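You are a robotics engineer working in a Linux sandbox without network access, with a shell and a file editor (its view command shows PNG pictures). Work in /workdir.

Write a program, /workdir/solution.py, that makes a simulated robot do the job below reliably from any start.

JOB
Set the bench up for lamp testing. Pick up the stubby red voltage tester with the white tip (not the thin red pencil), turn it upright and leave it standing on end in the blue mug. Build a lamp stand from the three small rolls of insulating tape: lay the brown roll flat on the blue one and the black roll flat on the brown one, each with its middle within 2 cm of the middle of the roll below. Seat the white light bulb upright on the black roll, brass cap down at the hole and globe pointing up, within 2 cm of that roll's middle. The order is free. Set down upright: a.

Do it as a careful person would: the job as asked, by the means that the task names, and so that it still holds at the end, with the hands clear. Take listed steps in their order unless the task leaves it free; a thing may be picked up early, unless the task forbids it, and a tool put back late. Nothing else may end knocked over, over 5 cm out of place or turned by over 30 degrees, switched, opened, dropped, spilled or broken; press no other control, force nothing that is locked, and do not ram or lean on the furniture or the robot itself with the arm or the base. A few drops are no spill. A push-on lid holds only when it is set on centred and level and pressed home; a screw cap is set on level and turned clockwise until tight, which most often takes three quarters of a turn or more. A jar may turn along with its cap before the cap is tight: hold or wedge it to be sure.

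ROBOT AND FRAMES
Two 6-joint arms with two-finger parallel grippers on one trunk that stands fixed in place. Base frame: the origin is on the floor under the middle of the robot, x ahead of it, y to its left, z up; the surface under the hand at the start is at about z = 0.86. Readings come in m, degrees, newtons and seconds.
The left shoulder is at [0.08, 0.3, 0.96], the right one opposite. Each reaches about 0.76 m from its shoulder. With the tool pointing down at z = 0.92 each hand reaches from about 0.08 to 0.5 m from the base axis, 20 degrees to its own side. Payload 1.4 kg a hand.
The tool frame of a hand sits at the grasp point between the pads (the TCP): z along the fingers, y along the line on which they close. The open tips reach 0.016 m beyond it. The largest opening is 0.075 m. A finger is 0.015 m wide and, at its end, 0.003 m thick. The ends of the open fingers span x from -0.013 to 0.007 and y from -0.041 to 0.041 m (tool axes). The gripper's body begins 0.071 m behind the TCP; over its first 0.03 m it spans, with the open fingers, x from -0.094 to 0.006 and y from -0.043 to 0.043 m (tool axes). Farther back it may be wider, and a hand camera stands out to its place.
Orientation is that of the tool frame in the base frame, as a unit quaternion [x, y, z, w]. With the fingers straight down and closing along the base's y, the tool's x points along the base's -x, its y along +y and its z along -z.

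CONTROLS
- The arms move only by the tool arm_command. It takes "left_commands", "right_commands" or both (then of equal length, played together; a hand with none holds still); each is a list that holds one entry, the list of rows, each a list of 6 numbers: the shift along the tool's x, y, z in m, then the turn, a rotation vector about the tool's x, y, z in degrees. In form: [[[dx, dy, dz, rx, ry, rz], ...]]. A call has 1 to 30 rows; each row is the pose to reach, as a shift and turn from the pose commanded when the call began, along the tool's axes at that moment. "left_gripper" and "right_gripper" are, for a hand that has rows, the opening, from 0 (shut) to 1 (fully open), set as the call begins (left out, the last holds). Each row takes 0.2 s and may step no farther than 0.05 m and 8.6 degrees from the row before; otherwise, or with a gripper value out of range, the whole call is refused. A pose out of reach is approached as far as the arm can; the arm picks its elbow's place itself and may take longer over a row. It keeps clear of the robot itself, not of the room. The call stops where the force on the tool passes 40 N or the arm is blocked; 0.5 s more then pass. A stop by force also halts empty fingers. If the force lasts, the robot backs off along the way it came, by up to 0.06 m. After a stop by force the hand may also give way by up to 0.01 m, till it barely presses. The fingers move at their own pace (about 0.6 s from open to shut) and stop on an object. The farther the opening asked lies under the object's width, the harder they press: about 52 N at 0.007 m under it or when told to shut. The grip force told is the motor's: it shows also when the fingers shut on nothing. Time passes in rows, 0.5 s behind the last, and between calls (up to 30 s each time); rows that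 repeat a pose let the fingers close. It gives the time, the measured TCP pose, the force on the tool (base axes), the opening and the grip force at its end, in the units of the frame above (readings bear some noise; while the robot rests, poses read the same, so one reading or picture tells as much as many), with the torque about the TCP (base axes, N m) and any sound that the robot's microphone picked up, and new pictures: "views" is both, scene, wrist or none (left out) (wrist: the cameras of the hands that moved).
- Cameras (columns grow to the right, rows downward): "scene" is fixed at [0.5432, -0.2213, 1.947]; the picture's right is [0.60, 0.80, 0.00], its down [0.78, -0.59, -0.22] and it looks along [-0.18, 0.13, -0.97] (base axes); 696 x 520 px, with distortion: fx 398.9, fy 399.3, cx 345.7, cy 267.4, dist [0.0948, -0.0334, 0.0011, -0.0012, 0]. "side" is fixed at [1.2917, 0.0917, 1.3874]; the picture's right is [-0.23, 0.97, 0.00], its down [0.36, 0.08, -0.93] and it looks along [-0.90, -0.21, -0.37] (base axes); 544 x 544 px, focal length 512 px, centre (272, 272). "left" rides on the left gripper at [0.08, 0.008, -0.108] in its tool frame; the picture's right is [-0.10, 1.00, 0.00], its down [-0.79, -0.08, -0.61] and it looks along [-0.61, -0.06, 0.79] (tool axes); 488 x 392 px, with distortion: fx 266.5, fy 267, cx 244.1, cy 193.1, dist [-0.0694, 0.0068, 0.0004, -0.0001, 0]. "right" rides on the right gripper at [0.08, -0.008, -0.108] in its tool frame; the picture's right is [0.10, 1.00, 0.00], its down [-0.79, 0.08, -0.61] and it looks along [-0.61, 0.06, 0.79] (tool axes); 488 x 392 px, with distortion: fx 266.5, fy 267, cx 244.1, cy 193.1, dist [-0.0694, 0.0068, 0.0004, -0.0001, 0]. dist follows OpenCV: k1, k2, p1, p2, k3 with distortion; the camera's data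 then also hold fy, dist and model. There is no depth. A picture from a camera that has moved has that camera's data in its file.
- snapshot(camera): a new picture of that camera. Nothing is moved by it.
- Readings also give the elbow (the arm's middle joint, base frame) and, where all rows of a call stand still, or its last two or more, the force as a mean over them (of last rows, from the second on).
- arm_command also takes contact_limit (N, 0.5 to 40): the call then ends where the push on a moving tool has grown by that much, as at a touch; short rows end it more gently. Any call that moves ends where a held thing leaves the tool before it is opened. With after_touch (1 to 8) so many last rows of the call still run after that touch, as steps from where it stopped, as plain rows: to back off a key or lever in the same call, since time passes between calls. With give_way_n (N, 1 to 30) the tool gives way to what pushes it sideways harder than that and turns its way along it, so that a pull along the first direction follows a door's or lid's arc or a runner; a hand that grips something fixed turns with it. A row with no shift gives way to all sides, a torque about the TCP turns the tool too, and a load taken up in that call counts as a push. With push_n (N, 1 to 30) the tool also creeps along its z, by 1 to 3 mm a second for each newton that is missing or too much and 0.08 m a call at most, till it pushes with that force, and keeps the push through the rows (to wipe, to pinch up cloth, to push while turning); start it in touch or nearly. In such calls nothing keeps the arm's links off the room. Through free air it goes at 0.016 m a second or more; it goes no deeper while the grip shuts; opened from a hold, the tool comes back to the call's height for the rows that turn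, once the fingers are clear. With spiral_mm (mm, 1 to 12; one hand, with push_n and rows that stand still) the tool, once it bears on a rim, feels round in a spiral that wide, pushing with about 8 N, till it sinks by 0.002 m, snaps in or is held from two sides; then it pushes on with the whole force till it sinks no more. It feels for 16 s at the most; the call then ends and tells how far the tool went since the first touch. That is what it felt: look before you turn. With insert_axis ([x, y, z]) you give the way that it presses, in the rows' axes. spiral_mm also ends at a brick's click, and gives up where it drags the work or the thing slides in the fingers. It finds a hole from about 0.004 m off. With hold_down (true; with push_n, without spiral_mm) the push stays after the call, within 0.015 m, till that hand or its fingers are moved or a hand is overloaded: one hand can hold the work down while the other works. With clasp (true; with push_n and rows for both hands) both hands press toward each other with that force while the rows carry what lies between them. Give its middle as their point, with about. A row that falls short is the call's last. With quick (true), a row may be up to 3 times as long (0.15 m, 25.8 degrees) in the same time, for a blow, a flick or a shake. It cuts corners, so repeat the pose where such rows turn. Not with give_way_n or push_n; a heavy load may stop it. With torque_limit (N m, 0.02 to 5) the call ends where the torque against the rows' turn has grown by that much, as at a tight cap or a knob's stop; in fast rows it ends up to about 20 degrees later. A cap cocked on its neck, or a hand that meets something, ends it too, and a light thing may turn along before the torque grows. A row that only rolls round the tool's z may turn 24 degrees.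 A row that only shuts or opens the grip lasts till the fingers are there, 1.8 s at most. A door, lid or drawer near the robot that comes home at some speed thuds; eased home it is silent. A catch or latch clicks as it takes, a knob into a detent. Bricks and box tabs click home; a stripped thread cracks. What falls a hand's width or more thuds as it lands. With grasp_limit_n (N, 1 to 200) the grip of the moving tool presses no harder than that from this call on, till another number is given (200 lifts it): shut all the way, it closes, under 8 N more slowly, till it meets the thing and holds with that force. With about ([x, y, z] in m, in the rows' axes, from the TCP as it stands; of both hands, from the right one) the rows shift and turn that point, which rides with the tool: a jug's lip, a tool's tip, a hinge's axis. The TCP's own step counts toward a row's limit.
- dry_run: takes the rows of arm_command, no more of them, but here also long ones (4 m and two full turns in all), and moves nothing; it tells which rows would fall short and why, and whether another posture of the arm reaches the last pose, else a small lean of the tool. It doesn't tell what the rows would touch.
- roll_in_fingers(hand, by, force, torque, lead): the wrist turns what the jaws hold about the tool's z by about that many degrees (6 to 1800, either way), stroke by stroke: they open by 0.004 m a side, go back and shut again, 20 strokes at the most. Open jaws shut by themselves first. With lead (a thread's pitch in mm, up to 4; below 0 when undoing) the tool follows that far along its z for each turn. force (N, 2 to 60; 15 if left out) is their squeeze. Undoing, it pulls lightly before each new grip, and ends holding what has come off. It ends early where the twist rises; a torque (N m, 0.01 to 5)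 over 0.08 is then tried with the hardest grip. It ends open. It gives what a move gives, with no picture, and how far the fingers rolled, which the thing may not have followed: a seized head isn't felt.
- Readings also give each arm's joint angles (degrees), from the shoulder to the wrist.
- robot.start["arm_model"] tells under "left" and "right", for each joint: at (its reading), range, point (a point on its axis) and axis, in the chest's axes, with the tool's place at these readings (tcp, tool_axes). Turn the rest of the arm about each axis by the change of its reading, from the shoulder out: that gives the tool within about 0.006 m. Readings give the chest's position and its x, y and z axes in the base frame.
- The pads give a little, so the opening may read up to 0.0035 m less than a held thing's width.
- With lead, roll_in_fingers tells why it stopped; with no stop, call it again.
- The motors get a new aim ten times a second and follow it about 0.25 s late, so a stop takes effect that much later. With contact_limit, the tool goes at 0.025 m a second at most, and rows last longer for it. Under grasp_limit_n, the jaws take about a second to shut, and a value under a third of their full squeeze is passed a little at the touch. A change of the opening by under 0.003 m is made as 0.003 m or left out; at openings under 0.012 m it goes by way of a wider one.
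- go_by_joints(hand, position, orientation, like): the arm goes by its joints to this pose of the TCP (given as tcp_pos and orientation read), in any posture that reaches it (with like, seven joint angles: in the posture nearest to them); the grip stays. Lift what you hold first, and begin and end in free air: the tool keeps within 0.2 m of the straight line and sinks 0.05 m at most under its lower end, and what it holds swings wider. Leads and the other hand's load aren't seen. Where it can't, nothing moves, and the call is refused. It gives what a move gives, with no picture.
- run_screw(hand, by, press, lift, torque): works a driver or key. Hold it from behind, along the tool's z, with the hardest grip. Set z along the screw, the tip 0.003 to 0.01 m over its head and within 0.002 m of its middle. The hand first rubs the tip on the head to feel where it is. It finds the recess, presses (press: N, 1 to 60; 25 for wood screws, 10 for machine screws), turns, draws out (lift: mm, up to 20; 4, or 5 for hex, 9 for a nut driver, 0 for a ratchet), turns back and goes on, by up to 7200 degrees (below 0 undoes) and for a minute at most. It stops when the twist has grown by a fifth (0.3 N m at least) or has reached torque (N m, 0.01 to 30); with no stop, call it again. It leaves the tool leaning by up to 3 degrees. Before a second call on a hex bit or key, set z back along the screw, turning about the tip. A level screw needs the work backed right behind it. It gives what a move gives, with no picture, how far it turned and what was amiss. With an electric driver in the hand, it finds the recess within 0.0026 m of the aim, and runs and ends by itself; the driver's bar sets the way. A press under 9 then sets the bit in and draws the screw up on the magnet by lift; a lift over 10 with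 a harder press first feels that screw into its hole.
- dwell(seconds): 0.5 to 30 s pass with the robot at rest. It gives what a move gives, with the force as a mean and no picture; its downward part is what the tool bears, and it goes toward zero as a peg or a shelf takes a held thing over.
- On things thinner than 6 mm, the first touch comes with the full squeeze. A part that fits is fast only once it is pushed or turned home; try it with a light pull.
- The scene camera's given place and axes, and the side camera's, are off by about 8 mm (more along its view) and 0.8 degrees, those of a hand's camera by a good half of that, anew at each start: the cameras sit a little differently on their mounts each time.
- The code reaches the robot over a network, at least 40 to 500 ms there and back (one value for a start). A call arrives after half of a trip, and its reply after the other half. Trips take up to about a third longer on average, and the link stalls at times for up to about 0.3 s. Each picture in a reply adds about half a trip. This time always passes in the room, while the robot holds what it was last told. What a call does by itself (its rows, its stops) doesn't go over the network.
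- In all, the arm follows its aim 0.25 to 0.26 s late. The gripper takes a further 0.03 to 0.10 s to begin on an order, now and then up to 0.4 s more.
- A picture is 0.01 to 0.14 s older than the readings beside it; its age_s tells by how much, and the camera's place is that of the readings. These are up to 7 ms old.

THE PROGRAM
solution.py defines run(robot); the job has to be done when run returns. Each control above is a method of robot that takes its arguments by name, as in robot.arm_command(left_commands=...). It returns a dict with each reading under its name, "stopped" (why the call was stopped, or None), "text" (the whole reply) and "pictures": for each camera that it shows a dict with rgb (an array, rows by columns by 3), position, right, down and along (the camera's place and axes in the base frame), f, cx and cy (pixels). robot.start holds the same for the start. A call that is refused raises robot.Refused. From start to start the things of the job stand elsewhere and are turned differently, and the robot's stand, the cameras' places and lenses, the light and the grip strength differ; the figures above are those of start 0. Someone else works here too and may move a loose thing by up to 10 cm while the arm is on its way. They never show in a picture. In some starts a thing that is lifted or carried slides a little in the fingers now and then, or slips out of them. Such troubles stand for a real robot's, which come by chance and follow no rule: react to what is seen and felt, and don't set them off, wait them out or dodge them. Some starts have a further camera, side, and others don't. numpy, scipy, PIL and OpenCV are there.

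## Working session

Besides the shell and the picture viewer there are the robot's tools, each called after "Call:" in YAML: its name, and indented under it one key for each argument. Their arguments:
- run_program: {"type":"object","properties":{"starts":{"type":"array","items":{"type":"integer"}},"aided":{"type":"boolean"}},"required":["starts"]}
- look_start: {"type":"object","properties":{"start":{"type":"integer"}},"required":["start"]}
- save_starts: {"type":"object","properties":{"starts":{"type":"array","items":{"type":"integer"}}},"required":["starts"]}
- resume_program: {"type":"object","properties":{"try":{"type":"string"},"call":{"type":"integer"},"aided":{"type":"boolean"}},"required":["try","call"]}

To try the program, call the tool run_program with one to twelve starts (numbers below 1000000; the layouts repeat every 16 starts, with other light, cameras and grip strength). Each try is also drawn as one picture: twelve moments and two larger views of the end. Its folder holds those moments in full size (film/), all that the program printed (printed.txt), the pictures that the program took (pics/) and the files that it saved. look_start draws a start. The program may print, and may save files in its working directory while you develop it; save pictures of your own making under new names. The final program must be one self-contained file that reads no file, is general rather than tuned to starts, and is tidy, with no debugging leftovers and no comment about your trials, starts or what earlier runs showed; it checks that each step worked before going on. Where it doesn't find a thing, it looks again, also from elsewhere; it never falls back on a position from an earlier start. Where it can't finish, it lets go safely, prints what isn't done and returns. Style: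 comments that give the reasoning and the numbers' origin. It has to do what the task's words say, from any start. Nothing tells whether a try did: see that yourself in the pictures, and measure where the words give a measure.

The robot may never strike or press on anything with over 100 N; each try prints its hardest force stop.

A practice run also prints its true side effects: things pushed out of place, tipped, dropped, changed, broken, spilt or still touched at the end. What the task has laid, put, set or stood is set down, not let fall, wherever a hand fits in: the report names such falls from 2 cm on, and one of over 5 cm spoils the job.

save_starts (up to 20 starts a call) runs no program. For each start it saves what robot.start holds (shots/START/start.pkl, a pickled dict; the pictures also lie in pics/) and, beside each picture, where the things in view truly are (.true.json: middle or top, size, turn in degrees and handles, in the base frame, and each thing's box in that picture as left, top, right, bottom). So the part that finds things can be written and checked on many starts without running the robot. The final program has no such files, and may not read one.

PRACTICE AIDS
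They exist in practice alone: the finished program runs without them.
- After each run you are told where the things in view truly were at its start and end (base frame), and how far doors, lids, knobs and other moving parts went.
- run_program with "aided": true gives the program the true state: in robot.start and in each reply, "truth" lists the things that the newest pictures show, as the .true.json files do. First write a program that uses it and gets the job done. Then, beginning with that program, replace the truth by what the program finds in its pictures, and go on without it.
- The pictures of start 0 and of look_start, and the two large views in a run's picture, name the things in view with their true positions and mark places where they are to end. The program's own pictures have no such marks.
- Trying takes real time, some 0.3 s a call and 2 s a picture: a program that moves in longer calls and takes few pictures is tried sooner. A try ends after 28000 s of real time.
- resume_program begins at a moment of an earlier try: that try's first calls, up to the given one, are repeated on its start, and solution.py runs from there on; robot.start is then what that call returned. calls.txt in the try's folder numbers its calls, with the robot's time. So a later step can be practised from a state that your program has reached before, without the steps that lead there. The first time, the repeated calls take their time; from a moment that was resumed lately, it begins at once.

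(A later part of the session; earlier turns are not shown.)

```bash
cd /workdir/dev && cat p4_bench.py p5_plan.py
```

```text
# ----------------------------------------------------------------------------- the bench

ROLLS = ("blue roll", "brown roll", "black roll")
# A thing in full view scores 0.6 to 1, its look-alikes less than 0.35. Where it is expected,
# half hidden by fingers or against a cluttered room, a score of 0.3 confirms it.
SURE, SEEN, CONFIRMED = 0.6, 0.45, 0.3


def is_upright(pose):
    return pose.R[2, 2] > 0.7


def rest_poses(name, places, z, fallen):
    """The ways in which a thing may rest at these places: as it belongs, or fallen over too."""
    shape, poses = SHAPES[name], []
    for x, y in places:
        if name != "tester":
            poses.append(standing(x, y, z))
        if name == "tester" or (fallen and shape.lying):
            spins = (0, 90, 180, 270) if name == "tester" and fallen else (0,)
            poses += [lying(shape, x, y, head, spin) for head in range(0, 360, 12 if name == "tester" else 20)
                      for spin in spins]
    return poses


def fit_slack(pose, metres, height, degrees):
    """How far a fit may stray: a lying thing may also have any heading."""
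    turns = [degrees, degrees, 0.01] if is_upright(pose) else np.where(abs(pose.R[2]) > 0.7, 10, degrees)
    return [metres, metres, height, *turns]


class Bench:
    """Where the things are, and the looks that keep this up to date."""

    def __init__(self, robot, hands):
        self.robot, self.hands = robot, hands
        self.things = {}
        self.scene, self.bare = None, None      # the last picture of the whole bench, and its bare wood
        self.handled = set()                    # things that may have fallen, and so may lie in any way

    # ------------------------------------------------------------------ what follows from the poses

    def loose(self):
        """The things that rest in the open: not held, not under another and not in the mug."""
        held = [hand.load for hand in self.hands]
        return [name for name in self.things if name not in held and not self.above(name)
                and not (name == "tester" and is_upright(self.things[name]))]

    def above(self, name):
        """The things that rest on a roll."""
        base, held = self.things[name], [hand.load for hand in self.hands]
        return [other for other, pose in self.things.items() if name in ROLLS and other not in held
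                and apart(pose.p, base.p) < 0.045 and pose.p[2] > base.p[2] + 0.6 * ROLL_H]

    def at_rest(self, name, pose):
        """The pose in which a thing found about here would rest: level, on the bench or a roll."""
        shape, centre = SHAPES[name], middle(SHAPES[name], pose)
        if not is_upright(pose):
            spin = -90 * round(heading(pose.R[2]) / 90) if name == "tester" else 0
            return lying(shape, *centre[:2], heading(pose.R[:, 2]), spin)
        higher = self.above(name) if name in self.things and apart(self.things[name].p, centre) < 0.02 else []
        tops = [self.things[other].p[2] + ROLL_H for other in ROLLS if other != name and other in self.things
                and other not in higher and apart(self.things[other].p, centre) < ROLL_R
                and all(hand.load != other for hand in self.hands)]
        return Pose([*centre[:2], max(tops, default=TABLE)], about(2, heading(pose.R[:, 0])))

    def balls(self, but=()):
        held = [hand.load for hand in self.hands]
        balls = [[[0.0, 0.0, 0.0, 0.0]]]       # never empty
        balls += [placed(SHAPES[name].balls, pose) for name, pose in self.things.items()
                  if name not in but and name not in held]
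        if "tester" in self.things and "tester" not in held and is_upright(self.things["tester"]):
            balls.append(placed(ring(0.025, 0.125, 0.03, 6), self.things["mug"]))     # it may lean any way
        return np.vstack(balls)

    def is_bare(self, points):
        """Whether the scene camera last saw bare wood at all these points of the bench."""
        at = self.scene.pixels(self.scene.project(points))
        return self.bare[at].min() > 0.4

    # ------------------------------------------------------------------ the scene camera

    def survey(self, reach=None):
        """Finds the things in the scene picture, anywhere or within `reach` of where they were.
        A thing that is not seen keeps its place. Returns the names of those seen."""
        picture = Picture(self.robot.snapshot(camera="scene")["pictures"]["scene"])
        for hand in self.hands:
            for ball in hand.balls(hand.pose):
                picture.block(drum((ball[3] + 0.01, 0.0))[::4] + ball[:3])
        grid = np.array([(x, y) for x in np.arange(0.34, 0.87, 0.04) for y in np.arange(-0.54, 0.55, 0.04)])
        seen = []
        for name in self.loose() if reach else SHAPES:
            known, shape = self.things.get(name), SHAPES[name]
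            in_mug = name == "tester" and not reach and self.red_in_mug(picture)
            pose, score = None, 0.0
            if known and not (name == "tester" and is_upright(known)):
                pose, score = search(picture, shape, [known], 0.01, fit_slack(known, 0.02, 0.001, 0.1))
            if score < SURE and not in_mug:
                places = grid[np.hypot(*(grid - middle(shape, known)[:2]).T) < reach] if reach else grid
                other, better = self.find(picture, name, places, TABLE, 0.021, 0.02, 0.001, 0.1)
                pose, score = (other, better) if better > score + 0.1 else (pose, score)
            if score > (SURE if reach or in_mug else SEEN):
                self.update(name, pose)
            elif in_mug:
                self.things[name] = self.things["mug"].shifted(MUG_FLOOR * UP)
            elif reach and self.is_gone(picture, name):
                raise Trouble(f"the {name} has been moved")
            else:
                continue
            seen.append(name)
            if name == "mug":
                self.things[name] = self.turned_to_handle(picture, self.things[name])
        if not reach:
            self.scene, self.bare = picture, cv2.medianBlur(picture.colours["wood"], 5) * picture.clear
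        return seen

    def update(self, name, pose):
        """The scene camera has the last word on a thing that it sees over 1 cm from its noted place.
        The hands may have aligned themselves by that place, so they have to do so anew."""
        known, ends = self.things.get(name), along_axis(0.0, SHAPES[name].height)
        if known is None or max(map(apart, known.apply(ends), pose.apply(ends))) > 0.01:
            self.things[name] = self.at_rest(name, pose)
            for hand in self.hands:
                hand.lose_alignment()

    def is_gone(self, picture, name):
        """Whether the picture shows bare wood over most of a thing's noted place."""
        at = picture.pixels(picture.project(self.things[name].apply(SHAPES[name].balls[:, :3])))
        return (picture.colours["wood"] * picture.clear)[at].mean() > 0.6

    def find(self, picture, name, places, z, span, *slack):
        guesses = rest_poses(name, places, z, name in self.handled)
        groups = [[pose for pose in guesses if is_upright(pose) == up] for up in (True, False)]
        return max((search(picture, SHAPES[name], group, span, fit_slack(group[0], *slack))
                    for group in groups if group), key=lambda result: result[1], default=(None, 0.0))

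    @staticmethod
    def turned_to_handle(picture, mug):
        """The handle is the blue that sticks out of the mug's outline."""
        body = cv2.convexHull(picture.project(mug.apply(SHAPES["mug"].corners())).astype(np.float32))

        def evidence(pose):
            uv = picture.project(pose.apply(HANDLE))
            outside = np.array([cv2.pointPolygonTest(body, tuple(p), True) < -1.5 for p in uv.tolist()])
            at = picture.pixels(uv)
            return (outside * picture.clear[at] * (picture.colours["glazed"][at] - 0.4)).sum()

        return max([mug] + [Pose(mug.p, about(2, head)) for head in range(0, 360, 6)], key=evidence)

    def red_in_mug(self, picture):
        """Whether the tester's red shows in the mug's mouth. Even its bare end would fill 5 % of it."""
        if "mug" not in self.things:
            return False
        x, y = np.meshgrid(*[np.arange(-MUG_R, MUG_R, 0.002)] * 2)
        mouth = np.c_[x.ravel(), y.ravel(), np.full(x.size, MUG_H)][np.hypot(x, y).ravel() < 0.9 * MUG_R]
        return picture.colours["red"][picture.pixels(picture.project(self.things["mug"].apply(mouth)))].mean() > 0.01

    # ------------------------------------------------------------------ the hands' cameras

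    def view(self, hand, without=()):
        """The hand's last picture, less what the held thing and those named cover."""
        picture = hand.picture()
        poses = {name: self.things[name] for name in without}
        if hand.load:
            poses[hand.load] = hand.pose @ hand.hold
        for name, pose in poses.items():
            for corners, _ in SHAPES[name].parts:
                picture.block(pose.apply(corners))
        return picture

    def check_hold(self, hand):
        """Measures how the held thing sits in the fingers: it settles as they shut, and may slide."""
        picture, shape = hand.picture(), SHAPES[hand.load]
        tool, pad = hand.pose, Pose(PAD)
        guesses = [tool @ pad @ Pose([0, 0, d], about(1, degrees)) @ pad.inverse() @ hand.hold
                   for d in (0.0, -0.007, 0.007) for degrees in (0, -10, 10, -20, 20)]
        slack = [0.008] * 3 + [6, 6, 2 if shape.details else 0.01]
        pose, score = search(picture, shape, guesses, 0.012, slack, tool @ hand.hold)
        if score > CONFIRMED and abs((tool.inverse() @ pose @ Pose((hand.hold.inverse() @ pad).p)).p[1]) < 0.006:
            hand.hold = tool.inverse() @ pose
            return True
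        return False

    def sight(self, hand, picture, name, leeway=0.0):
        """Fits a thing near where it should be, as near as the hand's alignment is sure."""
        known = self.things[name]
        shift, twist = (math.sqrt(hand.doubt.diagonal()[axes].max()) for axes in (slice(3), slice(3, 5)))
        error = np.clip(leeway + math.hypot(shift, twist * np.linalg.norm(known.p - hand.pose.p)), 0.005, 0.014)
        guesses = [known.shifted(d * error * picture.pose.R[:, 2]) for d in (0.0, -0.8, 0.8, -1.6, 1.6)]
        slack = fit_slack(known, 1.6 * error, 1.6 * error, 1.2 + math.degrees(twist))
        return search(picture, SHAPES[name], guesses, 3 * error, slack, known)

    def look_at(self, hand, name, around=False):
        """Looks for a thing in the hand's last picture, where it should be or also all around that,
        aligns the hand by it and by the others in view, and notes where it is. Returns how far it
        lies from where it was thought to be, or None if it is not seen."""
        picture, shape, known = self.view(hand), SHAPES[name], self.things[name]
        pose, score = self.sight(hand, picture, name)
        if around and score < SURE:
            steps = np.arange(-0.12, 0.121, 0.03)       # someone may have moved it by 10 cm
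            places = [middle(shape, known)[:2] + (x, y) for x in steps for y in steps]
            other, better = self.find(picture, name, places, known.p[2], 0.018, 0.02, 0.02, 6.0)
            pose, score = (other, better) if better > max(score + 0.15, SURE) else (pose, score)
        if score < CONFIRMED:
            return None
        sightings = {}
        for other in self.loose():
            if other != name and np.linalg.norm(self.things[other].p - picture.pose.p) < 0.4:
                sightings[other] = self.sight(hand, picture, other)
        before = hand.pose
        self.align(hand, {name: pose, **{other: seen for other, (seen, score) in sightings.items() if score > 0.7}})
        self.accept(hand, name, hand.pose @ before.inverse() @ pose)
        return apart(middle(shape, known), middle(shape, self.things[name]))

    def inspect(self, hand, pile):
        """Measures in one picture how the things of a pile, named from the top down, lie to each
        other. The lowest one that is seen keeps its noted place."""
        noted, seen = dict(self.things), []
        for name in pile:
            pose, score = self.sight(hand, self.view(hand, without=seen), name, leeway=0.0 if seen else 0.004)
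            if score < (SEEN if len(seen) > 1 else CONFIRMED):
                break
            self.things[name] = pose
            seen.append(name)
        if not seen:
            raise Trouble(f"the {pile[0]} is not where it was set down")
        shift = (noted[seen[-1]].p - self.things[seen[-1]].p) * (len(seen) > 1)
        for name in seen[1:]:
            self.things[name] = Pose([*(self.things[name].p + shift)[:2], noted[name].p[2]])
        hand.correct(shift, np.zeros(3))
        self.accept(hand, pile[0], self.things[pile[0]].shifted(shift))

    def scan(self, hand, name):
        """Searches all of the bench that the hand's camera shows."""
        places = itertools.product(np.arange(0.34, 0.87, 0.03), np.arange(-0.54, 0.55, 0.03))
        pose, score = self.find(self.view(hand), name, list(places), TABLE, 0.018, 0.02, 0.015, 4.0)
        if score > SURE:
            self.things[name] = self.at_rest(name, pose)
        return score > SURE

    def align(self, hand, sightings):
        """Kalman update of the hand's shift and twist: the things seen should be level, at their
        height and at their known places. A miss of over three deviations means that the thing
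        itself has changed, and does not count."""
        step = np.zeros(6)
        for name, pose in sightings.items():
            shape, known = SHAPES[name], self.things[name]
            lever, miss = middle(shape, pose) - hand.pose.p, middle(shape, known) - middle(shape, pose)
            moves, distance = np.c_[np.eye(3), np.cross(lever, np.eye(3))], np.linalg.norm(lever)
            tilt = np.cross(pose.R @ self.at_rest(name, pose).R.T @ UP, UP)
            measures = [(np.eye(6)[3:5], tilt[:2], math.radians(shape.tilt_error + 5 * distance))]
            if is_upright(known) == is_upright(pose):
                measures += [(moves[axes], miss[axes], 0.002 + 0.02 * distance) for axes in (slice(2, 3), slice(2))]
            for rows, value, error in measures:
                surprise = value - rows @ step
                weight = np.linalg.inv(rows @ hand.doubt @ rows.T + error ** 2 * np.eye(len(rows)))
                if surprise @ weight @ surprise < 3.2 ** 2:
                    gain = hand.doubt @ rows.T @ weight
                    step, hand.doubt = step + gain @ surprise, hand.doubt - gain @ rows @ hand.doubt
        hand.correct(step[:3], step[3:])

    def accept(self, hand, name, pose):
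        """Notes a thing's pose. If it is nearly at rest, it is; the height left over is the hand's error."""
        shape, rest = SHAPES[name], self.at_rest(name, pose)
        rise = middle(shape, rest)[2] - middle(shape, pose)[2]
        if abs(rise) < 0.012 and angle_between(pose.R[:, 2], rest.R[:, 2]) < 6:
            hand.correct(rise * UP, np.zeros(3))
            pose = rest
        if name == "mug":
            pose = Pose(pose.p, self.things[name].R)
        self.things[name] = pose


# ----------------------------------------------------------------------------- planning

@dataclass
class Grip:
    """How a kind of thing is held: always across its axis, `height` above its foot."""
    height: float
    width: float
    opening: float
    force: float
    entry: float         # from this far back the open fingers are clear of it
    lean: float          # the angle between fingers and axis that shows it best to the camera


# A roll is taken low, with the tips just off its underside. The bulb is taken gently at its
# widest ring. The tester is taken far from its switch, and so near the tip that the fingers
# stay above the mug's rim while its butt stands on the mug's floor.
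ROLL_GRIP = Grip(0.0145, 2 * ROLL_R, OPEN, 25.0, 0.04, 25.0)
GRIPS = {"brown roll": ROLL_GRIP, "black roll": ROLL_GRIP, "blue roll": ROLL_GRIP,
         "bulb": Grip(BULB_WAIST - 0.002, 2 * BULB_R, OPEN, 15.0, 0.06, 30.0),
         "tester": Grip(0.104, TESTER_W - 0.002, 0.040, 45.0, 0.04, 80.0)}
BASES = {"tester": "mug", "brown roll": "blue roll", "black roll": "brown roll", "bulb": "black roll"}
STYLES = [(lean, flip) for lean in range(0, 111, 5) for flip in (0, 180)]
SAFE_HEIGHT = TABLE + MUG_H + 0.02      # above the mug and the bulb, wherever they may have been put
SPINS = np.arange(0, 360, 5)
SPIN_AXES = np.array([about(2, spin) for spin in SPINS])


@dataclass
class Plan:
    cost: float
    hand: Hand
    grasp: Pose          # the tool in the thing's frame
    stop: Pose = None    # where the thing is laid down first, if one grip cannot do the step


def nominal_grasp(name, style):
    """The tool in the thing's frame: fingers at `lean` to its axis, camera toward its foot or flipped."""
    return Pose([0.0, 0.0, GRIPS[name].height], tool_axes(0, style[0], 0, style[1])) @ Pose(-PAD)


def entry_pose(name, tool):
    """Where the last straight move onto a thing begins. It comes in at a slant of at least 48
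    degrees, so that a round thing which is a little off is funnelled in, not landed on."""
    slant = max(0.0, 48 - angle_between(tool.R[:, 2], -UP))
    return tool.shifted(-GRIPS[name].entry * tool.R @ about(1, -slant) @ UP)


def hover_height(name, stop):
    """How far over its goal a load is brought: 2 cm, and the tester 3 cm over the mug's rim."""
    return (MUG_H - MUG_FLOOR + 0.03 if name == "tester" and stop is None else 0.02) * UP


def opening_for(name, grasp):
    """Jaws that do not come square to the thing's axis need more room."""
    return min(OPEN, GRIPS[name].opening + 0.1 * abs(grasp.R[2, 1]))


class Planner:
    """Chooses grips, viewpoints and ways that are within reach and clear of the things."""

    def __init__(self, bench):
        self.bench = bench

    def front(self):
        """The bench's edge runs close in front of the nearest things: nothing is carried beyond."""
        return min((pose.p[0] for pose in self.bench.things.values()), default=0.0)

    @staticmethod
    def gaps(hand, pose, obstacles, width=None):
        """For each ball of the hand, the room left to the things and to the bench."""
        balls = hand.balls(pose, width)
        below = balls[:, 2] - balls[:, 3] - TABLE
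        below[:FINGER_BALLS] = 1.0
        beside = (cdist(balls[:, :3], obstacles[:, :3]) - obstacles[:, 3]).min(1) - balls[:, 3]
        return np.minimum(below, beside)

    def room(self, hand, pose, obstacles):
        """The least room that the hand and what it holds have."""
        room = self.gaps(hand, pose, obstacles).min()
        if hand.load:
            balls = placed(SHAPES[hand.load].balls, pose @ hand.hold)
            beside = cdist(balls[:, :3], obstacles[:, :3]) - obstacles[:, 3] - balls[:, 3:]
            room = min(room, beside.min(), (balls[:, 2] - balls[:, 3]).min() - TABLE)
        return room

    def strain(self, hand, poses, obstacles, width, least_slack):
        """A cost for working at these poses: nearness to the arm's limits and to things."""
        cost = 0.0
        for pose in poses:
            slack = hand.slack(pose)
            if slack < least_slack:
                return math.inf
            gaps = self.gaps(hand, pose, obstacles, width)
            if gaps.min() < 0.0:
                return math.inf
            cost += ramp(slack, 22, 2) ** 2 + (ramp(gaps, 0.03, 0.0) ** 3).sum()
        swing, roll = hand.arm.polar(poses[0])[4:]
        return cost + (swing / 50) ** 2 + (roll / 150) ** 2

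    # ------------------------------------------------------------------ grips

    def picks(self, hand, name, pose, styles, slews=(0,)):
        """The cheapest way to take the thing at this pose in each style: {style: (cost, grasp)}.
        The jaws may come slewed to a lying thing; they then turn it square as they shut."""
        shape, grip, obstacles = SHAPES[name], GRIPS[name], self.bench.balls(but=[name])
        floor, pivot = pose.apply(shape.corners())[:, 2].min(), pose.apply(grip.height * UP)
        best = {}
        for style, slew in itertools.product(styles, slews):
            nominal, slewed = nominal_grasp(name, style), Pose(pivot, about(2, slew)) @ Pose(-pivot) @ pose
            axes = pose.R @ SPIN_AXES @ nominal.R
            usable = (axes[:, 2, 2] < -0.3) & (abs(axes[:, 2, 1]) < 0.36)     # from above, jaws about level
            if is_upright(pose):
                usable &= SPINS % 10 == 0
            for spin in SPIN_AXES[usable]:
                tool = slewed @ Pose(np.zeros(3), spin) @ nominal
                opening = opening_for(name, pose.inverse() @ tool)
                lift = max(0.0, floor + 0.003 - tool.apply(np.vstack(finger_parts(opening)))[:, 2].min())
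                tool = tool.shifted(lift * UP)       # the tips stay 3 mm above what the thing rests on
                if lift < 0.010:
                    cost = (self.strain(hand, [tool, entry_pose(name, tool)], obstacles, opening, 6) + (lift / 0.005) ** 2
                            + (tool.R[2, 1] / 0.25) ** 2 + (slew / 20) ** 2 + ((style[0] - grip.lean) / 50) ** 2)
                    if cost < best.get(style, [math.inf])[0]:
                        best[style] = (cost, pose.inverse() @ tool)
        return best

    def goals(self, name, stop=None):
        """The poses in which the thing may be set down, for a hand that comes along their x."""
        if stop is not None:
            return [stop @ Pose(np.zeros(3), about(2, spin)) for spin in (SPINS[::2] if is_upright(stop) else (0, 180))]
        base = self.bench.things[BASES[name]].p
        if name == "tester":
            # Its rounded butt gives it no sure stand, so it is leant away from the hand or toward
            # it, and then has only a centimetre to tip before it rests on the rim.
            return [Pose(base + 0.002 * way * level(head) + (MUG_FLOOR + 0.001) * UP, about(2, head) @ about(1, 7 * way))
                    for head in SPINS[::2] for way in (1, -1)]
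        return [Pose(base + ROLL_H * UP, axes) for axes in SPIN_AXES[::2]]

    def placing(self, hand, name, hold, stop=None, least_slack=6):
        """The cheapest way to set down a thing that is held like this: (cost, tool pose)."""
        grasp, obstacles = hold.inverse(), self.bench.balls(but=[name])
        grasp = Pose(np.zeros(3), about(2, 90 - heading(grasp.R[:, 1]))) @ grasp
        best = (math.inf, None)
        for tool in (goal @ grasp for goal in self.goals(name, stop)):
            cost = self.strain(hand, [tool, entry_pose(name, tool)], obstacles, GRIPS[name].opening, least_slack)
            if cost < best[0] and tool.R[2, 2] < 0.15:
                cost += ramp(hand.spare_reach(tool.shifted(hover_height(name, stop))), 0.03, -0.02)
                best = min(best, (cost, tool), key=lambda entry: entry[0])
        return best

    def stops(self, name, pose):
        """Bare places on the bench, within 30 cm, where the thing could be laid down."""
        shape, others = SHAPES[name], self.bench.balls(but=[name])
        centre, steps, own = middle(shape, pose), np.arange(-0.28, 0.281, 0.04), placed(shape.balls, pose)
        around = drum((0.04, TABLE), (0.015, TABLE))[::6]
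        for x, y in itertools.product(centre[0] + steps, centre[1] + steps):
            if apart((x, y), centre) > 0.3 or not self.front() - 0.02 < x < 0.75:
                continue
            for stop in [lying(shape, x, y, a) for a in range(0, 360, 20)] if name == "tester" else [standing(x, y)]:
                balls = placed(shape.balls, stop)
                if (cdist(balls[:, :2], others[:, :2]) - others[:, 3]).min() > 0.05:
                    margin = (balls[:, None, :3] * [1, 1, 0] + around).reshape(-1, 3)
                    margin = margin[(cdist(margin[:, :2], own[:, :2]) - own[:, 3]).min(1) > 0.012]
                    if self.bench.is_bare(margin):
                        yield stop

    def plan(self, name, hands, aside=False):
        """The best way for one of these hands to do the step with one grip, or else the first half
        of two grips, of which either hand may do the second. `aside` only puts the thing away."""
        pose = self.bench.things[name]
        holds = {style: nominal_grasp(name, style).inverse() for style in STYLES}
        slews = (0,) if is_upright(pose) else (0, -15, 15, -30, 30)
        starts = {(hand, style): pick for hand in hands for style, pick in self.picks(hand, name, pose, STYLES, slews).items()}
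        ends = {(hand, style): 0.0 if aside else self.placing(hand, name, holds[style])[0]
                for hand in self.bench.hands for style in STYLES}
        plans = [] if aside else [Plan(cost + ends[key], key[0], grasp) for key, (cost, grasp) in starts.items()]
        if starts and min((plan.cost for plan in plans), default=math.inf) > min(ends.values()) + 4:
            easy_starts, easy_ends = sorted(starts, key=lambda key: starts[key][0])[:8], sorted(ends, key=ends.get)[:4]
            ranked = []
            for stop in self.stops(name, pose):
                second = 0.0 if aside else min((cost + ends[hand, style] for hand, style in easy_ends for cost, _
                                                in self.picks(hand, name, stop, [style]).values()), default=math.inf)
                ranked.append((2 + second + 3 * apart(stop.p, pose.p), stop))     # a second grip is a risk too
            for rest, stop in sorted(ranked, key=lambda entry: entry[0]):
                for hand, style in easy_starts:
                    cost, grasp = starts[hand, style]
                    if cost + rest < min((plan.cost for plan in plans), default=math.inf):
                        plans.append(Plan(cost + rest + self.placing(hand, name, holds[style], stop)[0], hand, grasp, stop))
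        return min((plan for plan in plans if plan.cost < math.inf), key=lambda plan: plan.cost, default=None)

    # ------------------------------------------------------------------ viewpoints and ways

    def viewpoint(self, hand, near, names, margin=0.0, floor=TABLE):
        """A pose close to `near`, with the whole hand above `floor`, from which its camera has the
        named things in view, past the fingers and the load, even if they are `margin` off."""
        picture, obstacles = self.bench.view(hand), self.bench.balls()
        corners = np.vstack([self.bench.things[name].apply(SHAPES[name].corners()[::5]) for name in names])
        corners = (corners[:, None] + drum((margin + 0.006, 0.0))[::9]).reshape(-1, 3)
        start, now, ranked = hand.arm.polar(near), hand.pose, []
        for back, side, up, dip in itertools.product(np.arange(0, 0.19, 0.03), (0, -0.04, 0.04, -0.08, 0.08, -0.12, 0.12),
                                                     np.arange(-0.03, 0.16, 0.03), (0, 15, 30, -15)):
            pose = hand.arm.from_polar(start + [math.degrees(side / start[1]), -back, up, -dip, 0, 0])
            seen = picture.clear[picture.pixels(picture.project((now @ pose.inverse()).apply(corners)))].mean()
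            cost = math.hypot(back, side, up) + 0.0015 * abs(dip) + 0.5 * (1 - seen)
            if hand.load:      # should it slip out, it is to fall a short way, and onto the bench
                cost += up + 5 * max(0.0, self.front() + 0.03 - (pose @ hand.hold).p[0])
            ranked.append((cost, pose))
        for _, pose in sorted(ranked, key=lambda entry: entry[0]):
            if hand.slack(pose) > 6 and self.lowest(hand, pose) > floor and self.room(hand, pose, obstacles) > 0.02:
                return pose
        raise Trouble(f"there is no clear view of the {names[0]}")

    @staticmethod
    def lowest(hand, pose):
        balls = placed(hand_balls(hand.width), pose)
        if hand.load:
            balls = np.vstack([balls, placed(SHAPES[hand.load].balls, pose @ hand.hold)])
        return (balls[:, 2] - balls[:, 3]).min()

    def way(self, hand, goal):
        """Waypoints to the goal: straight if that is clear, else up, across and down. A load stays
        as low as it can. An empty hand goes far only above the mug and the bulb, as they may
        have been moved since they were seen."""
        start, obstacles = hand.pose, self.bench.balls()
        far = not hand.load and apart(start.p, goal.p) > 0.2
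        ends = [(pose.p, self.room(hand, pose, obstacles) - 0.002) for pose in (start, goal)]
        ranked = []
        for floor in np.arange(SAFE_HEIGHT if far else TABLE, TABLE + 0.24, 0.02):
            points = [hand.within_reach(pose.shifted(max(0.0, floor - self.lowest(hand, pose)) * UP))
                      for pose in (start, goal)] if floor > TABLE else []
            points = [start] + points + [goal]
            path = [pose for a, b in zip(points, points[1:]) for pose in hand.arm.between(a, b, 0.015)]
            # 2.5 cm of room, but near its ends a way cannot have much more than they have.
            spare = min(self.room(hand, pose, obstacles)
                        - min(0.025, *(room + 0.3 * np.linalg.norm(pose.p - p) for p, room in ends)) for pose in path)
            if spare >= 0:
                return points[1:]
            ranked.append((spare - 0.02 * (floor - TABLE), points[1:]))
        spare, points = max(ranked, key=lambda entry: entry[0])
        if spare < -0.02:
            raise Trouble("there is no clear way")
        return points
```

```bash
cd /workdir/dev && cat p6_job.py debug.py
```

```text
# ----------------------------------------------------------------------------- the job

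STEPS = {"tester": "stand the voltage tester in the mug", "brown roll": "lay the brown roll on the blue one",
         "black roll": "lay the black roll on the brown one", "bulb": "seat the bulb on the black roll"}
CENTRED = 0.012      # the job allows 2 cm; the rest is left for errors of measurement
TRIES = 8            # for each step


class Job:
    def __init__(self, robot):
        self.hands = [Hand(robot, "right"), Hand(robot, "left")]
        self.bench = Bench(robot, self.hands)
        self.planner = Planner(self.bench)
        self.taken = None          # the poses of the held thing and of the tool when it was taken

    # ------------------------------------------------------------------ getting about

    def travel(self, hand, goal):
        points = self.planner.way(hand, goal)
        if np.linalg.norm(goal.p - hand.pose.p) > 0.1:
            hand.lag = np.zeros(3)
        hand.move(*points, step=0.018 if hand.load else 0.027)

    def park(self, but=None):
        for hand in self.hands:
            if hand is not but and np.linalg.norm(hand.pose.p - hand.parking.p) > 0.05:
                self.travel(hand, hand.parking)

    def overview(self):
        """Parks both arms and finds the things anew; with the hands' cameras, if one is missing."""
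        self.park()
        for _ in range(2):
            seen = self.bench.survey()
            missing = [name for name in SHAPES if name not in seen
                       and (name not in self.bench.things or not self.bench.above(name))]
            if not missing:
                return
        for hand, head, (out, tilt) in itertools.product(self.hands, (-25, 0, 25), ((0.38, 10), (0.5, 35))):
            if missing:
                self.park(but=hand)
                self.travel(hand, hand.within_reach(hand.arm.from_polar([head, out, TABLE + 0.23, tilt, 0, 0])))
                hand.shoot()
                missing = [name for name in missing if not self.bench.scan(hand, name)]
        self.park()
        for name in missing:
            self.bench.things.pop(name, None)

    def begin(self):
        """The hands start low among the things: straight up first, then back and aside."""
        for hand in self.hands:
            lifted = hand.pose.shifted(0.07 * UP)
            drawn_in = hand.arm.from_polar([hand.arm.head_to(lifted.p), *hand.arm.polar(hand.parking)[1:]])
            hand.move(lifted, drawn_in, hand.parking)
            hand.shoot()

    # ------------------------------------------------------------------ taking

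    def transfer(self, name, aside):
        """Takes the thing and sets it down: at its goal, aside, or where a better grip can be had."""
        plan = self.plan(name, self.hands, aside)
        hand = plan.hand
        self.park(but=hand)
        self.find_with(hand, name, plan.grasp)
        plan = self.plan(name, [hand], aside)
        self.close_in(hand, name, plan.grasp)
        self.take(hand, name)
        if plan.stop is None:
            self.deliver(hand, name)
        else:
            self.lay_down(hand, name, plan.stop)

    def plan(self, name, hands, aside):
        plan = self.planner.plan(name, hands, aside)
        if plan is None:
            raise Trouble(f"there is no way to move the {name} from where it is")
        return plan

    def find_with(self, hand, name, grasp):
        """Brings the hand near, still above the mug and the bulb, and looks with both cameras
        whether anything was moved while it was on its way."""
        if hand.width < OPEN - 0.002:
            hand.grip(OPEN)
        entry = entry_pose(name, self.bench.things[name] @ grasp)
        self.travel(hand, self.planner.viewpoint(hand, entry, [name], margin=0.02, floor=SAFE_HEIGHT))
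        self.bench.survey(reach=0.14)
        hand.shoot()
        if self.bench.look_at(hand, name, around=True) is None:
            raise Trouble(f"the {name} is not where it was")

    def close_in(self, hand, name, grasp):
        """Brings the open fingers round the thing, looking again after every move."""
        inside = False
        for look in range(12):
            tool = self.bench.things[name] @ grasp
            entry = entry_pose(name, tool)
            miss = (hand.pose.inverse() @ (tool if inside else entry)).p
            leeway = 0.0003 * look             # friction may never let it come quite to the spot
            if inside and np.linalg.norm(miss) < 0.0035 + leeway:
                return
            if inside or (look and np.linalg.norm(miss) < 0.015 and abs(miss[1]) < 0.002 + leeway):
                if abs(hand.width - opening_for(name, grasp)) > 0.003:
                    hand.grip(opening_for(name, grasp))
                hand.settle(tool)
                inside = True
            else:
                if np.linalg.norm(miss) > 0.02:
                    self.travel(hand, entry)
                hand.settle(entry, height=(-0.005, 0.008))
            hand.shoot()
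            moved = self.bench.look_at(hand, name)
            if moved is None and inside:       # the fingers may hide too much of it; their width will tell
                return
            if moved is None or moved > 0.015:
                raise Trouble(f"the {name} has moved")
        raise Trouble(f"the fingers do not get round the {name}")

    def take(self, hand, name):
        grip, pose = GRIPS[name], self.bench.things[name]
        self.bench.handled.add(name)
        hand.grip(0.0, grasp_limit_n=grip.force)
        if abs(hand.width - grip.width) > 0.007:
            raise Trouble(f"the fingers shut to {1000 * hand.width:.0f} mm, which is not the {name}")
        hold = hand.pose.inverse() @ pose
        squared = swing_onto(hold.R[:, 2], unit(hold.R[:, 2] * [1, 0, 1]))     # the pads centre and square it
        hold = Pose(squared @ hold.p * [1, 0, 1], squared @ hold.R)
        if name == "tester":
            hold = hold @ Pose(np.zeros(3), about(2, (heading(hold.R[1]) + 45) % 90 - 45))
        hand.load, hand.hold, self.taken = name, hold, (pose, hand.pose)
        hand.move(hand.within_reach(hand.pose.shifted(0.03 * UP)), step=0.01)
        hand.shoot()
        self.bench.check_hold(hand)
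        self.bench.survey(reach=0.14)

    # ------------------------------------------------------------------ setting down

    def placing(self, hand, stop=None):
        """The tool's poses for setting the load down, and for hovering over that."""
        tool = self.planner.placing(hand, hand.load, hand.hold, stop, least_slack=2)[1]
        if tool is None:
            raise Trouble(f"the {hand.load} cannot be set down as it is held")
        return tool, hand.within_reach(tool.shifted(hover_height(hand.load, stop)))

    def deliver(self, hand, name):
        """Carries the thing to its goal, sets it down there and checks the result."""
        if not any(self.bring_over(hand, BASES[name]) for _ in range(4)):
            raise Trouble(f"the {BASES[name]} is not found, or keeps moving")
        self.set_down(hand, self.placing(hand)[0])
        if name == "tester":
            self.overview()
        else:
            pile = [name]
            while pile[-1] in BASES:
                pile.append(BASES[pile[-1]])
            self.travel(hand, self.planner.viewpoint(hand, hand.pose, pile))
            hand.shoot()
            self.bench.inspect(hand, pile)

    def bring_over(self, hand, base):
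        """Brings the load to 2 cm above its goal. False if the goal turns out to be elsewhere."""
        bench = self.bench
        self.travel(hand, self.planner.viewpoint(hand, self.placing(hand)[1], [base], margin=0.005))
        hand.shoot()
        bench.check_hold(hand)
        if not self.is_in_place(hand, base, around=True):
            return False
        if base in BASES and not self.is_done(base):
            raise Trouble(f"the {base} is off its place")
        place, hover = bench.things[base].p, self.placing(hand)[1]
        self.travel(hand, hover)
        hand.settle(hover, height=(-0.008, 0.008), tries=2)
        hand.shoot()
        bench.check_hold(hand)
        if base == "mug":
            # Over the rim only the scene camera sees the mug; the hand's does so again further down.
            bench.survey(reach=0.14)
            if apart(place, bench.things[base].p) > 0.01:
                return False
            tool, hover = self.placing(hand)
            hand.settle(hover, height=(-0.008, 0.008), tries=2)
            hand.settle(tool.shifted(0.02 * UP), height=(-0.008, 0.008), tries=2)
            hand.shoot()
        if self.is_in_place(hand, base):
            return True
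        hand.move(hover, step=0.01)
        return False

    def is_in_place(self, hand, name, around=False):
        """Whether a goal is where it was noted. If neither camera sees it, it is taken to be
        hidden by the load only at the last look, and only if no bare wood shows in its stead."""
        bench, place = self.bench, self.bench.things[name].p
        if bench.look_at(hand, name, around) is None and name not in bench.survey(reach=0.14):
            return not around and not bench.is_gone(bench.view(hand), name)
        return apart(place, bench.things[name].p) < 0.015

    def lay_down(self, hand, name, stop):
        self.travel(hand, self.placing(hand, stop)[1])
        hand.shoot()
        self.bench.check_hold(hand)
        self.set_down(hand, self.placing(hand, stop)[0])
        self.bench.things[name] = self.bench.at_rest(name, self.bench.things[name])

    def set_down(self, hand, tool):
        """Lowers the load till it bears, lets go and backs out. The arm is so soft (about 0.4 N a
        millimetre) that aiming a few millimetres too deep presses with no more than 2 or 3 N."""
        name = hand.load
        hand.settle(tool.shifted(0.01 * UP), height=(-0.006, 0.008), tries=2)
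        hand.settle(tool.shifted(-0.003 * UP), height=(-1.0, 0.004), tries=2)
        self.bench.things[name], hand.load = tool @ hand.hold, None
        hand.grip(min(OPEN, hand.width + 0.025))
        hand.move(entry_pose(name, tool).shifted(0.005 * UP), step=0.008)

    # ------------------------------------------------------------------ when something goes wrong

    def put_back(self, hand):
        """Sets the load down where it was taken: as it lay, or else with the tool as it was."""
        name, (origin, taken_at) = hand.load, self.taken
        corners, mug = SHAPES[name].corners(), self.bench.things["mug"]
        bottom = (hand.pose @ hand.hold).apply(corners)[:, 2].min()
        in_mug = apart((hand.pose @ hand.hold).p, mug.p) < MUG_R
        rise = max(0.02, TABLE + MUG_H + 0.03 - bottom if in_mug else 0.0)
        hand.move(hand.within_reach(hand.pose.shifted(rise * UP)), step=0.01)
        sunk = origin.apply(corners)[:, 2].min() - (taken_at @ hand.hold).apply(corners)[:, 2].min()
        tool = self.planner.placing(hand, name, hand.hold, origin, least_slack=2)[1] or taken_at.shifted(sunk * UP)
        self.travel(hand, hand.within_reach(tool.shifted(0.02 * UP)))
        self.set_down(hand, tool)

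    def clear_up(self):
        """Empties the hands, draws their fingers clear and looks at the whole bench again."""
        for _ in range(4):
            try:
                for hand in self.hands:
                    if hand.load:
                        self.put_back(hand)
                    elif hand.width < OPEN - 0.002 or self.planner.room(hand, hand.pose, self.bench.balls()) < 0.01:
                        hand.grip(OPEN)
                        hand.move(hand.within_reach(hand.pose.shifted(0.025 * UP - 0.04 * hand.pose.R[:, 2])), step=0.01)
                return self.overview()
            except Trouble as trouble:
                print(f"While clearing up: {trouble}.")
        raise Trouble("the hands cannot be brought clear")

    def let_go(self):
        """The last resort: what is still held is lowered till it bears, and let go."""
        for hand in self.hands:
            if hand.load:
                hand.load = None
                with contextlib.suppress(Trouble):
                    hand.command([hand.aim.shifted(-0.01 * row * UP) for row in range(1, 26)], contact_limit=8)
                with contextlib.suppress(Trouble):
                    hand.grip(OPEN)
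                    hand.move(hand.within_reach(hand.pose.shifted(0.04 * UP - 0.06 * hand.pose.R[:, 2])), step=0.01)

    # ------------------------------------------------------------------ the whole

    def is_done(self, name):
        things = self.bench.things
        if name not in things or BASES[name] not in things:
            return False
        pose, base = things[name], things[BASES[name]]
        if name == "tester":
            return is_upright(pose) and apart(pose.p, base.p) < MUG_R
        return (apart(pose.p, base.p) < CENTRED and abs(pose.p[2] - base.p[2] - ROLL_H) < 0.006
                and angle_between(pose.R[:, 2], UP) < 6)

    def next_step(self, tries):
        """The tester comes first, so that no hand works beside the finished lamp stand."""
        for name, base in BASES.items():
            ready = name in self.bench.things and base in self.bench.things and (base not in BASES or self.is_done(base))
            if ready and not self.is_done(name) and tries[name] < TRIES:
                return name
        return None

    def work(self):
        """Does one step after the other, till a look at the whole bench shows none left."""
        bench, tries = self.bench, dict.fromkeys(STEPS, 0)
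        with contextlib.suppress(Trouble):
            self.begin()
        while True:
            self.clear_up()
            if self.next_step(tries) is None:
                return
            try:
                while name := self.next_step(tries):
                    tries[name] += 1
                    in_the_way = set(bench.above(name) + bench.above(BASES[name])) - {name}
                    self.transfer(max(in_the_way, key=lambda other: bench.things[other].p[2], default=name), bool(in_the_way))
            except Trouble as trouble:
                print(f"While trying to {STEPS[name]}: {trouble}.")


def run(robot):
    job = Job(robot)
    try:
        job.work()
    except Exception as error:         # whatever it was, nothing may be left hanging in the fingers
        print(f"Giving up: {error}.")
        job.let_go()
    undone = [text for name, text in STEPS.items() if not job.is_done(name)]
    print("Not done: " + "; ".join(undone) + "." if undone else "The bench is set up for lamp testing.")


# ---- development only
import time as _t, pickle as _pk, traceback as _tb
np.set_printoptions(precision=1, suppress=True, linewidth=200)
_LOG=[]; _IMS=[]; _S={'n':0,'t':0,'truth':{}}; _SHOTS=[]
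def _log(*a): _LOG.append(f"[{_S['n']} {_S['t']:.0f}] "+' '.join(str(x) for x in a))
def _mm(v): return np.round(1000*np.asarray(v),1)
class _Proxy:
    def __init__(s,r): s._r=r; s.start=r.start; s.Refused=r.Refused; s._truth(r.start)
    def _truth(s,rep):
        for t in rep.get('truth') or []:
            n=t['name']
            if n.startswith(('roll of ins','lamp')) or n in('mug','voltage pen'):
                k=(n,tuple(np.round(np.array(t['centre'])/0.004)))
                if k not in _S['truth']: _S['truth'][k]=1; _log('      TRUTH',n[:7],t['centre'],'yaw',t.get('yaw'),'tilt',t.get('tilt'),t.get('foot_top_z'))
    def __getattr__(s,n):
        f=getattr(s._r,n)
        def g(**k):
            rep=f(**k); _S['n']+=1; _S['t']=rep.get('time',_S['t']); s._truth(rep)
            if rep.get('stopped'): _log('STOPPED',rep['stopped'],'|',rep['text'][:400])
            for line in rep.get('text','').split('\n'):
                if 'sound' in line.lower() or 'heard' in line.lower(): _log('SOUND',line[:200])
            _S['rep']=rep
            return rep
        return g
def _overlay(picture,items,label):
    im=np.ascontiguousarray(np.asarray(picture.data['rgb'])[:,:,::-1]).copy()
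    for name,pose,col in items:
        for _,_,uv,_ in outline(picture,SHAPES[name].parts,pose,5):
            for q in uv: cv2.circle(im,(int(round(np.clip(q[0],-99,999))),int(round(np.clip(q[1],-99,999)))),1,col,-1)
    im=im[::-1,::-1].copy() if im.shape[1]<500 else im
    im=cv2.resize(im,(366,294),interpolation=cv2.INTER_AREA); cv2.putText(im,f"{_S['n']} "+label,(3,14),0,0.5,(0,0,255),2); _IMS.append(im)
def _wrap(cls,name,after=None,before=None):
    f=getattr(cls,name)
    def g(*a,**k):
        if before: before(*a,**k)
        r=f(*a,**k)
        if after: after(r,*a,**k)
        return r
    setattr(cls,name,g)
def _items(b,h): return [(n,h.pose@h.hold if n==h.load else p,(0,255,255) if n==h.load else (0,255,0)) for n,p in b.things.items() if (n==h.load or h.picture().depth(p.p)>0.05)]
def _keep(b,h,tag,name):
    _SHOTS.append(dict(n=_S['n'],tag=tag,name=name,hand=h.name,shot={**h.shot,'rgb':cv2.imencode('.png',np.asarray(h.shot['rgb']))[1]},pose=(h.pose.p,h.pose.R),mount=(h.mount.p,h.mount.R),width=h.width,load=h.load,hold=(h.hold.p,h.hold.R) if h.hold else None,things={n:(p.p,p.R) for n,p in b.things.items()}))
def _look(r,b,h,name,*a,**k):
    _log('look',name,'moved',None if r is None else round(1000*r,1),'at',_mm(b.things[name].p),'rel',_mm((h.pose.inverse()@b.things[name]).p),'shift',_mm(h.shift),'twist',np.degrees(h.twist),'scores',_S.pop('sc',''))
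    _overlay(b.view(h),_items(b,h),name); _keep(b,h,'look',name)
_wrap(Bench,'look_at',_look,lambda *a,**k:_S.pop('sc',''))
_wrap(Bench,'sight',lambda r,b,h,p,n,**k:_S.__setitem__('sc',_S.get('sc','')+f' {n[:3]}:{r[1]:.2f}'))
_wrap(Bench,'find',lambda r,b,p,n,*a:_S.__setitem__('sc',_S.get('sc','')+f' WIDE-{n[:3]}:{r[1]:.2f}'))
def _insp(r,b,h,pile):
    name=pile[0]; _log('inspect',name,'off',*[_mm(b.things[a].p-b.things[c].p) for a,c in zip(pile,pile[1:])],'tilt %.1f'%angle_between(b.things[name].R[:,2],UP),'scores',_S.pop('sc','')); _overlay(b.view(h),_items(b,h),'inspect'); _keep(b,h,'inspect',name)
_wrap(Bench,'inspect',_insp,lambda *a:_S.pop('sc',''))
def _hold(r,b,h):
    g=h.hold.inverse(); _log('hold',h.load,r,'pad in thing',_mm(g.apply(PAD)),'lean %.1f'%angle_between(g.R[:,2],-UP),'side %.1f'%math.degrees(math.asin(h.hold.R[1,2])),'w %.1f'%(1000*h.width)); _keep(b,h,'hold',h.load)
    if not r or _S.get('held')!=h.load: _overlay(b.view(h),_items(b,h),'hold '+str(r))
    _S['held']=h.load
_wrap(Bench,'check_hold',_hold)
def _near(r,pic,shape,guesses,span,*a):
    if span==0.01 and len(guesses)==1: _S['sc']=_S.get('sc','')+f' {shape.colour[:3]}:{r[1]:.2f}'
_search=search
def search(*a):
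    r=_search(*a); _near(r,*a); return r
def _surv(r,b,reach=None):
    _log('survey',reach,[n[:3] for n in r],_S.pop('sc',''),*([] if reach else [f'{n[:3]}{_mm(p.p)}' for n,p in b.things.items()]))
    if reach is None: _overlay(b.scene,[(n,p,(0,255,0)) for n,p in b.things.items()],'survey')
_wrap(Bench,'survey',_surv,lambda *a,**k:_S.pop('sc',''))
def _force(h): return _S['rep'].get(h.name+'_wrist_force')
_wrap(Hand,'settle',lambda r,h,g,**k:_log('  settle calls',_S['n']-_S['n0'],'miss',_mm(g.p-h.pose.p),'rot',np.degrees(turn_vector(g.R@h.pose.R.T)),'lag',_mm(h.lag),'F',_force(h)),lambda *a,**k:_S.__setitem__('n0',_S['n']))
_wrap(Hand,'grip',lambda r,h,w,**k:_log('  grip',w,'->',round(1000*h.width,1),'N',_S['rep'].get(h.name+'_gripper_force'),'F',_force(h)))
_wrap(Job,'travel',lambda r,j,h,g:_log('  travel',h.name,_mm(g.p),h.arm.polar(g)[3:],'spare',round(1000*h.spare_reach(g)),'miss',_mm(g.p-h.pose.p)))
_wrap(Job,'transfer',None,lambda j,n,a:_log('=====',n,'aside' if a else ''))
_wrap(Job,'begin',lambda r,j:_log('mounts',*[(_mm(h.mount.p-nominal_mount(h.name).p),round(float(h.mount_score),2)) for h in j.hands]))
_wrap(Job,'let_go',None,lambda j:(_log(_tb.format_exc()),print(_tb.format_exc()[-900:])))
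_wrap(Trouble,'__init__',None,lambda t,m:_log('TROUBLE',m))
_wrap(Planner,'plan',lambda p,pl,n,hs,a:_log('plan',n,p and (p.hand.name,'cost %.1f'%p.cost,p.hand.arm.polar(pl.bench.things[n]@p.grasp)[3:],'stop',p.stop and (_mm(middle(SHAPES[n],p.stop)),round(heading(p.stop.R[:,2]))))))
_wrap(Bench,'update',None,lambda b,n,p:n in b.things and apart(b.things[n].p,p.p)>0.008 and _log('update',n,_mm(p.p-b.things[n].p)))
_run=run
def run(robot):
    t=_t.time()
    try: _run(_Proxy(robot))
    except Exception: _log(_tb.format_exc()); print(_tb.format_exc()[-600:])
    finally:
        _log('real %.0f s cpu %.0f s'%(_t.time()-t,_t.process_time())); open('log.txt','w').write('\n'.join(_LOG)+'\n'); _pk.dump(_SHOTS,open('shots.pkl','wb'))
        for k in range(0,len(_IMS),20):
            ims=_IMS[k:k+20]; ims+=[np.zeros_like(ims[0])]*(-len(ims)%4)
            cv2.imwrite(f'dbg{k//20}.jpg',np.vstack([np.hstack(ims[i:i+4]) for i in range(0,len(ims),4)]))
```

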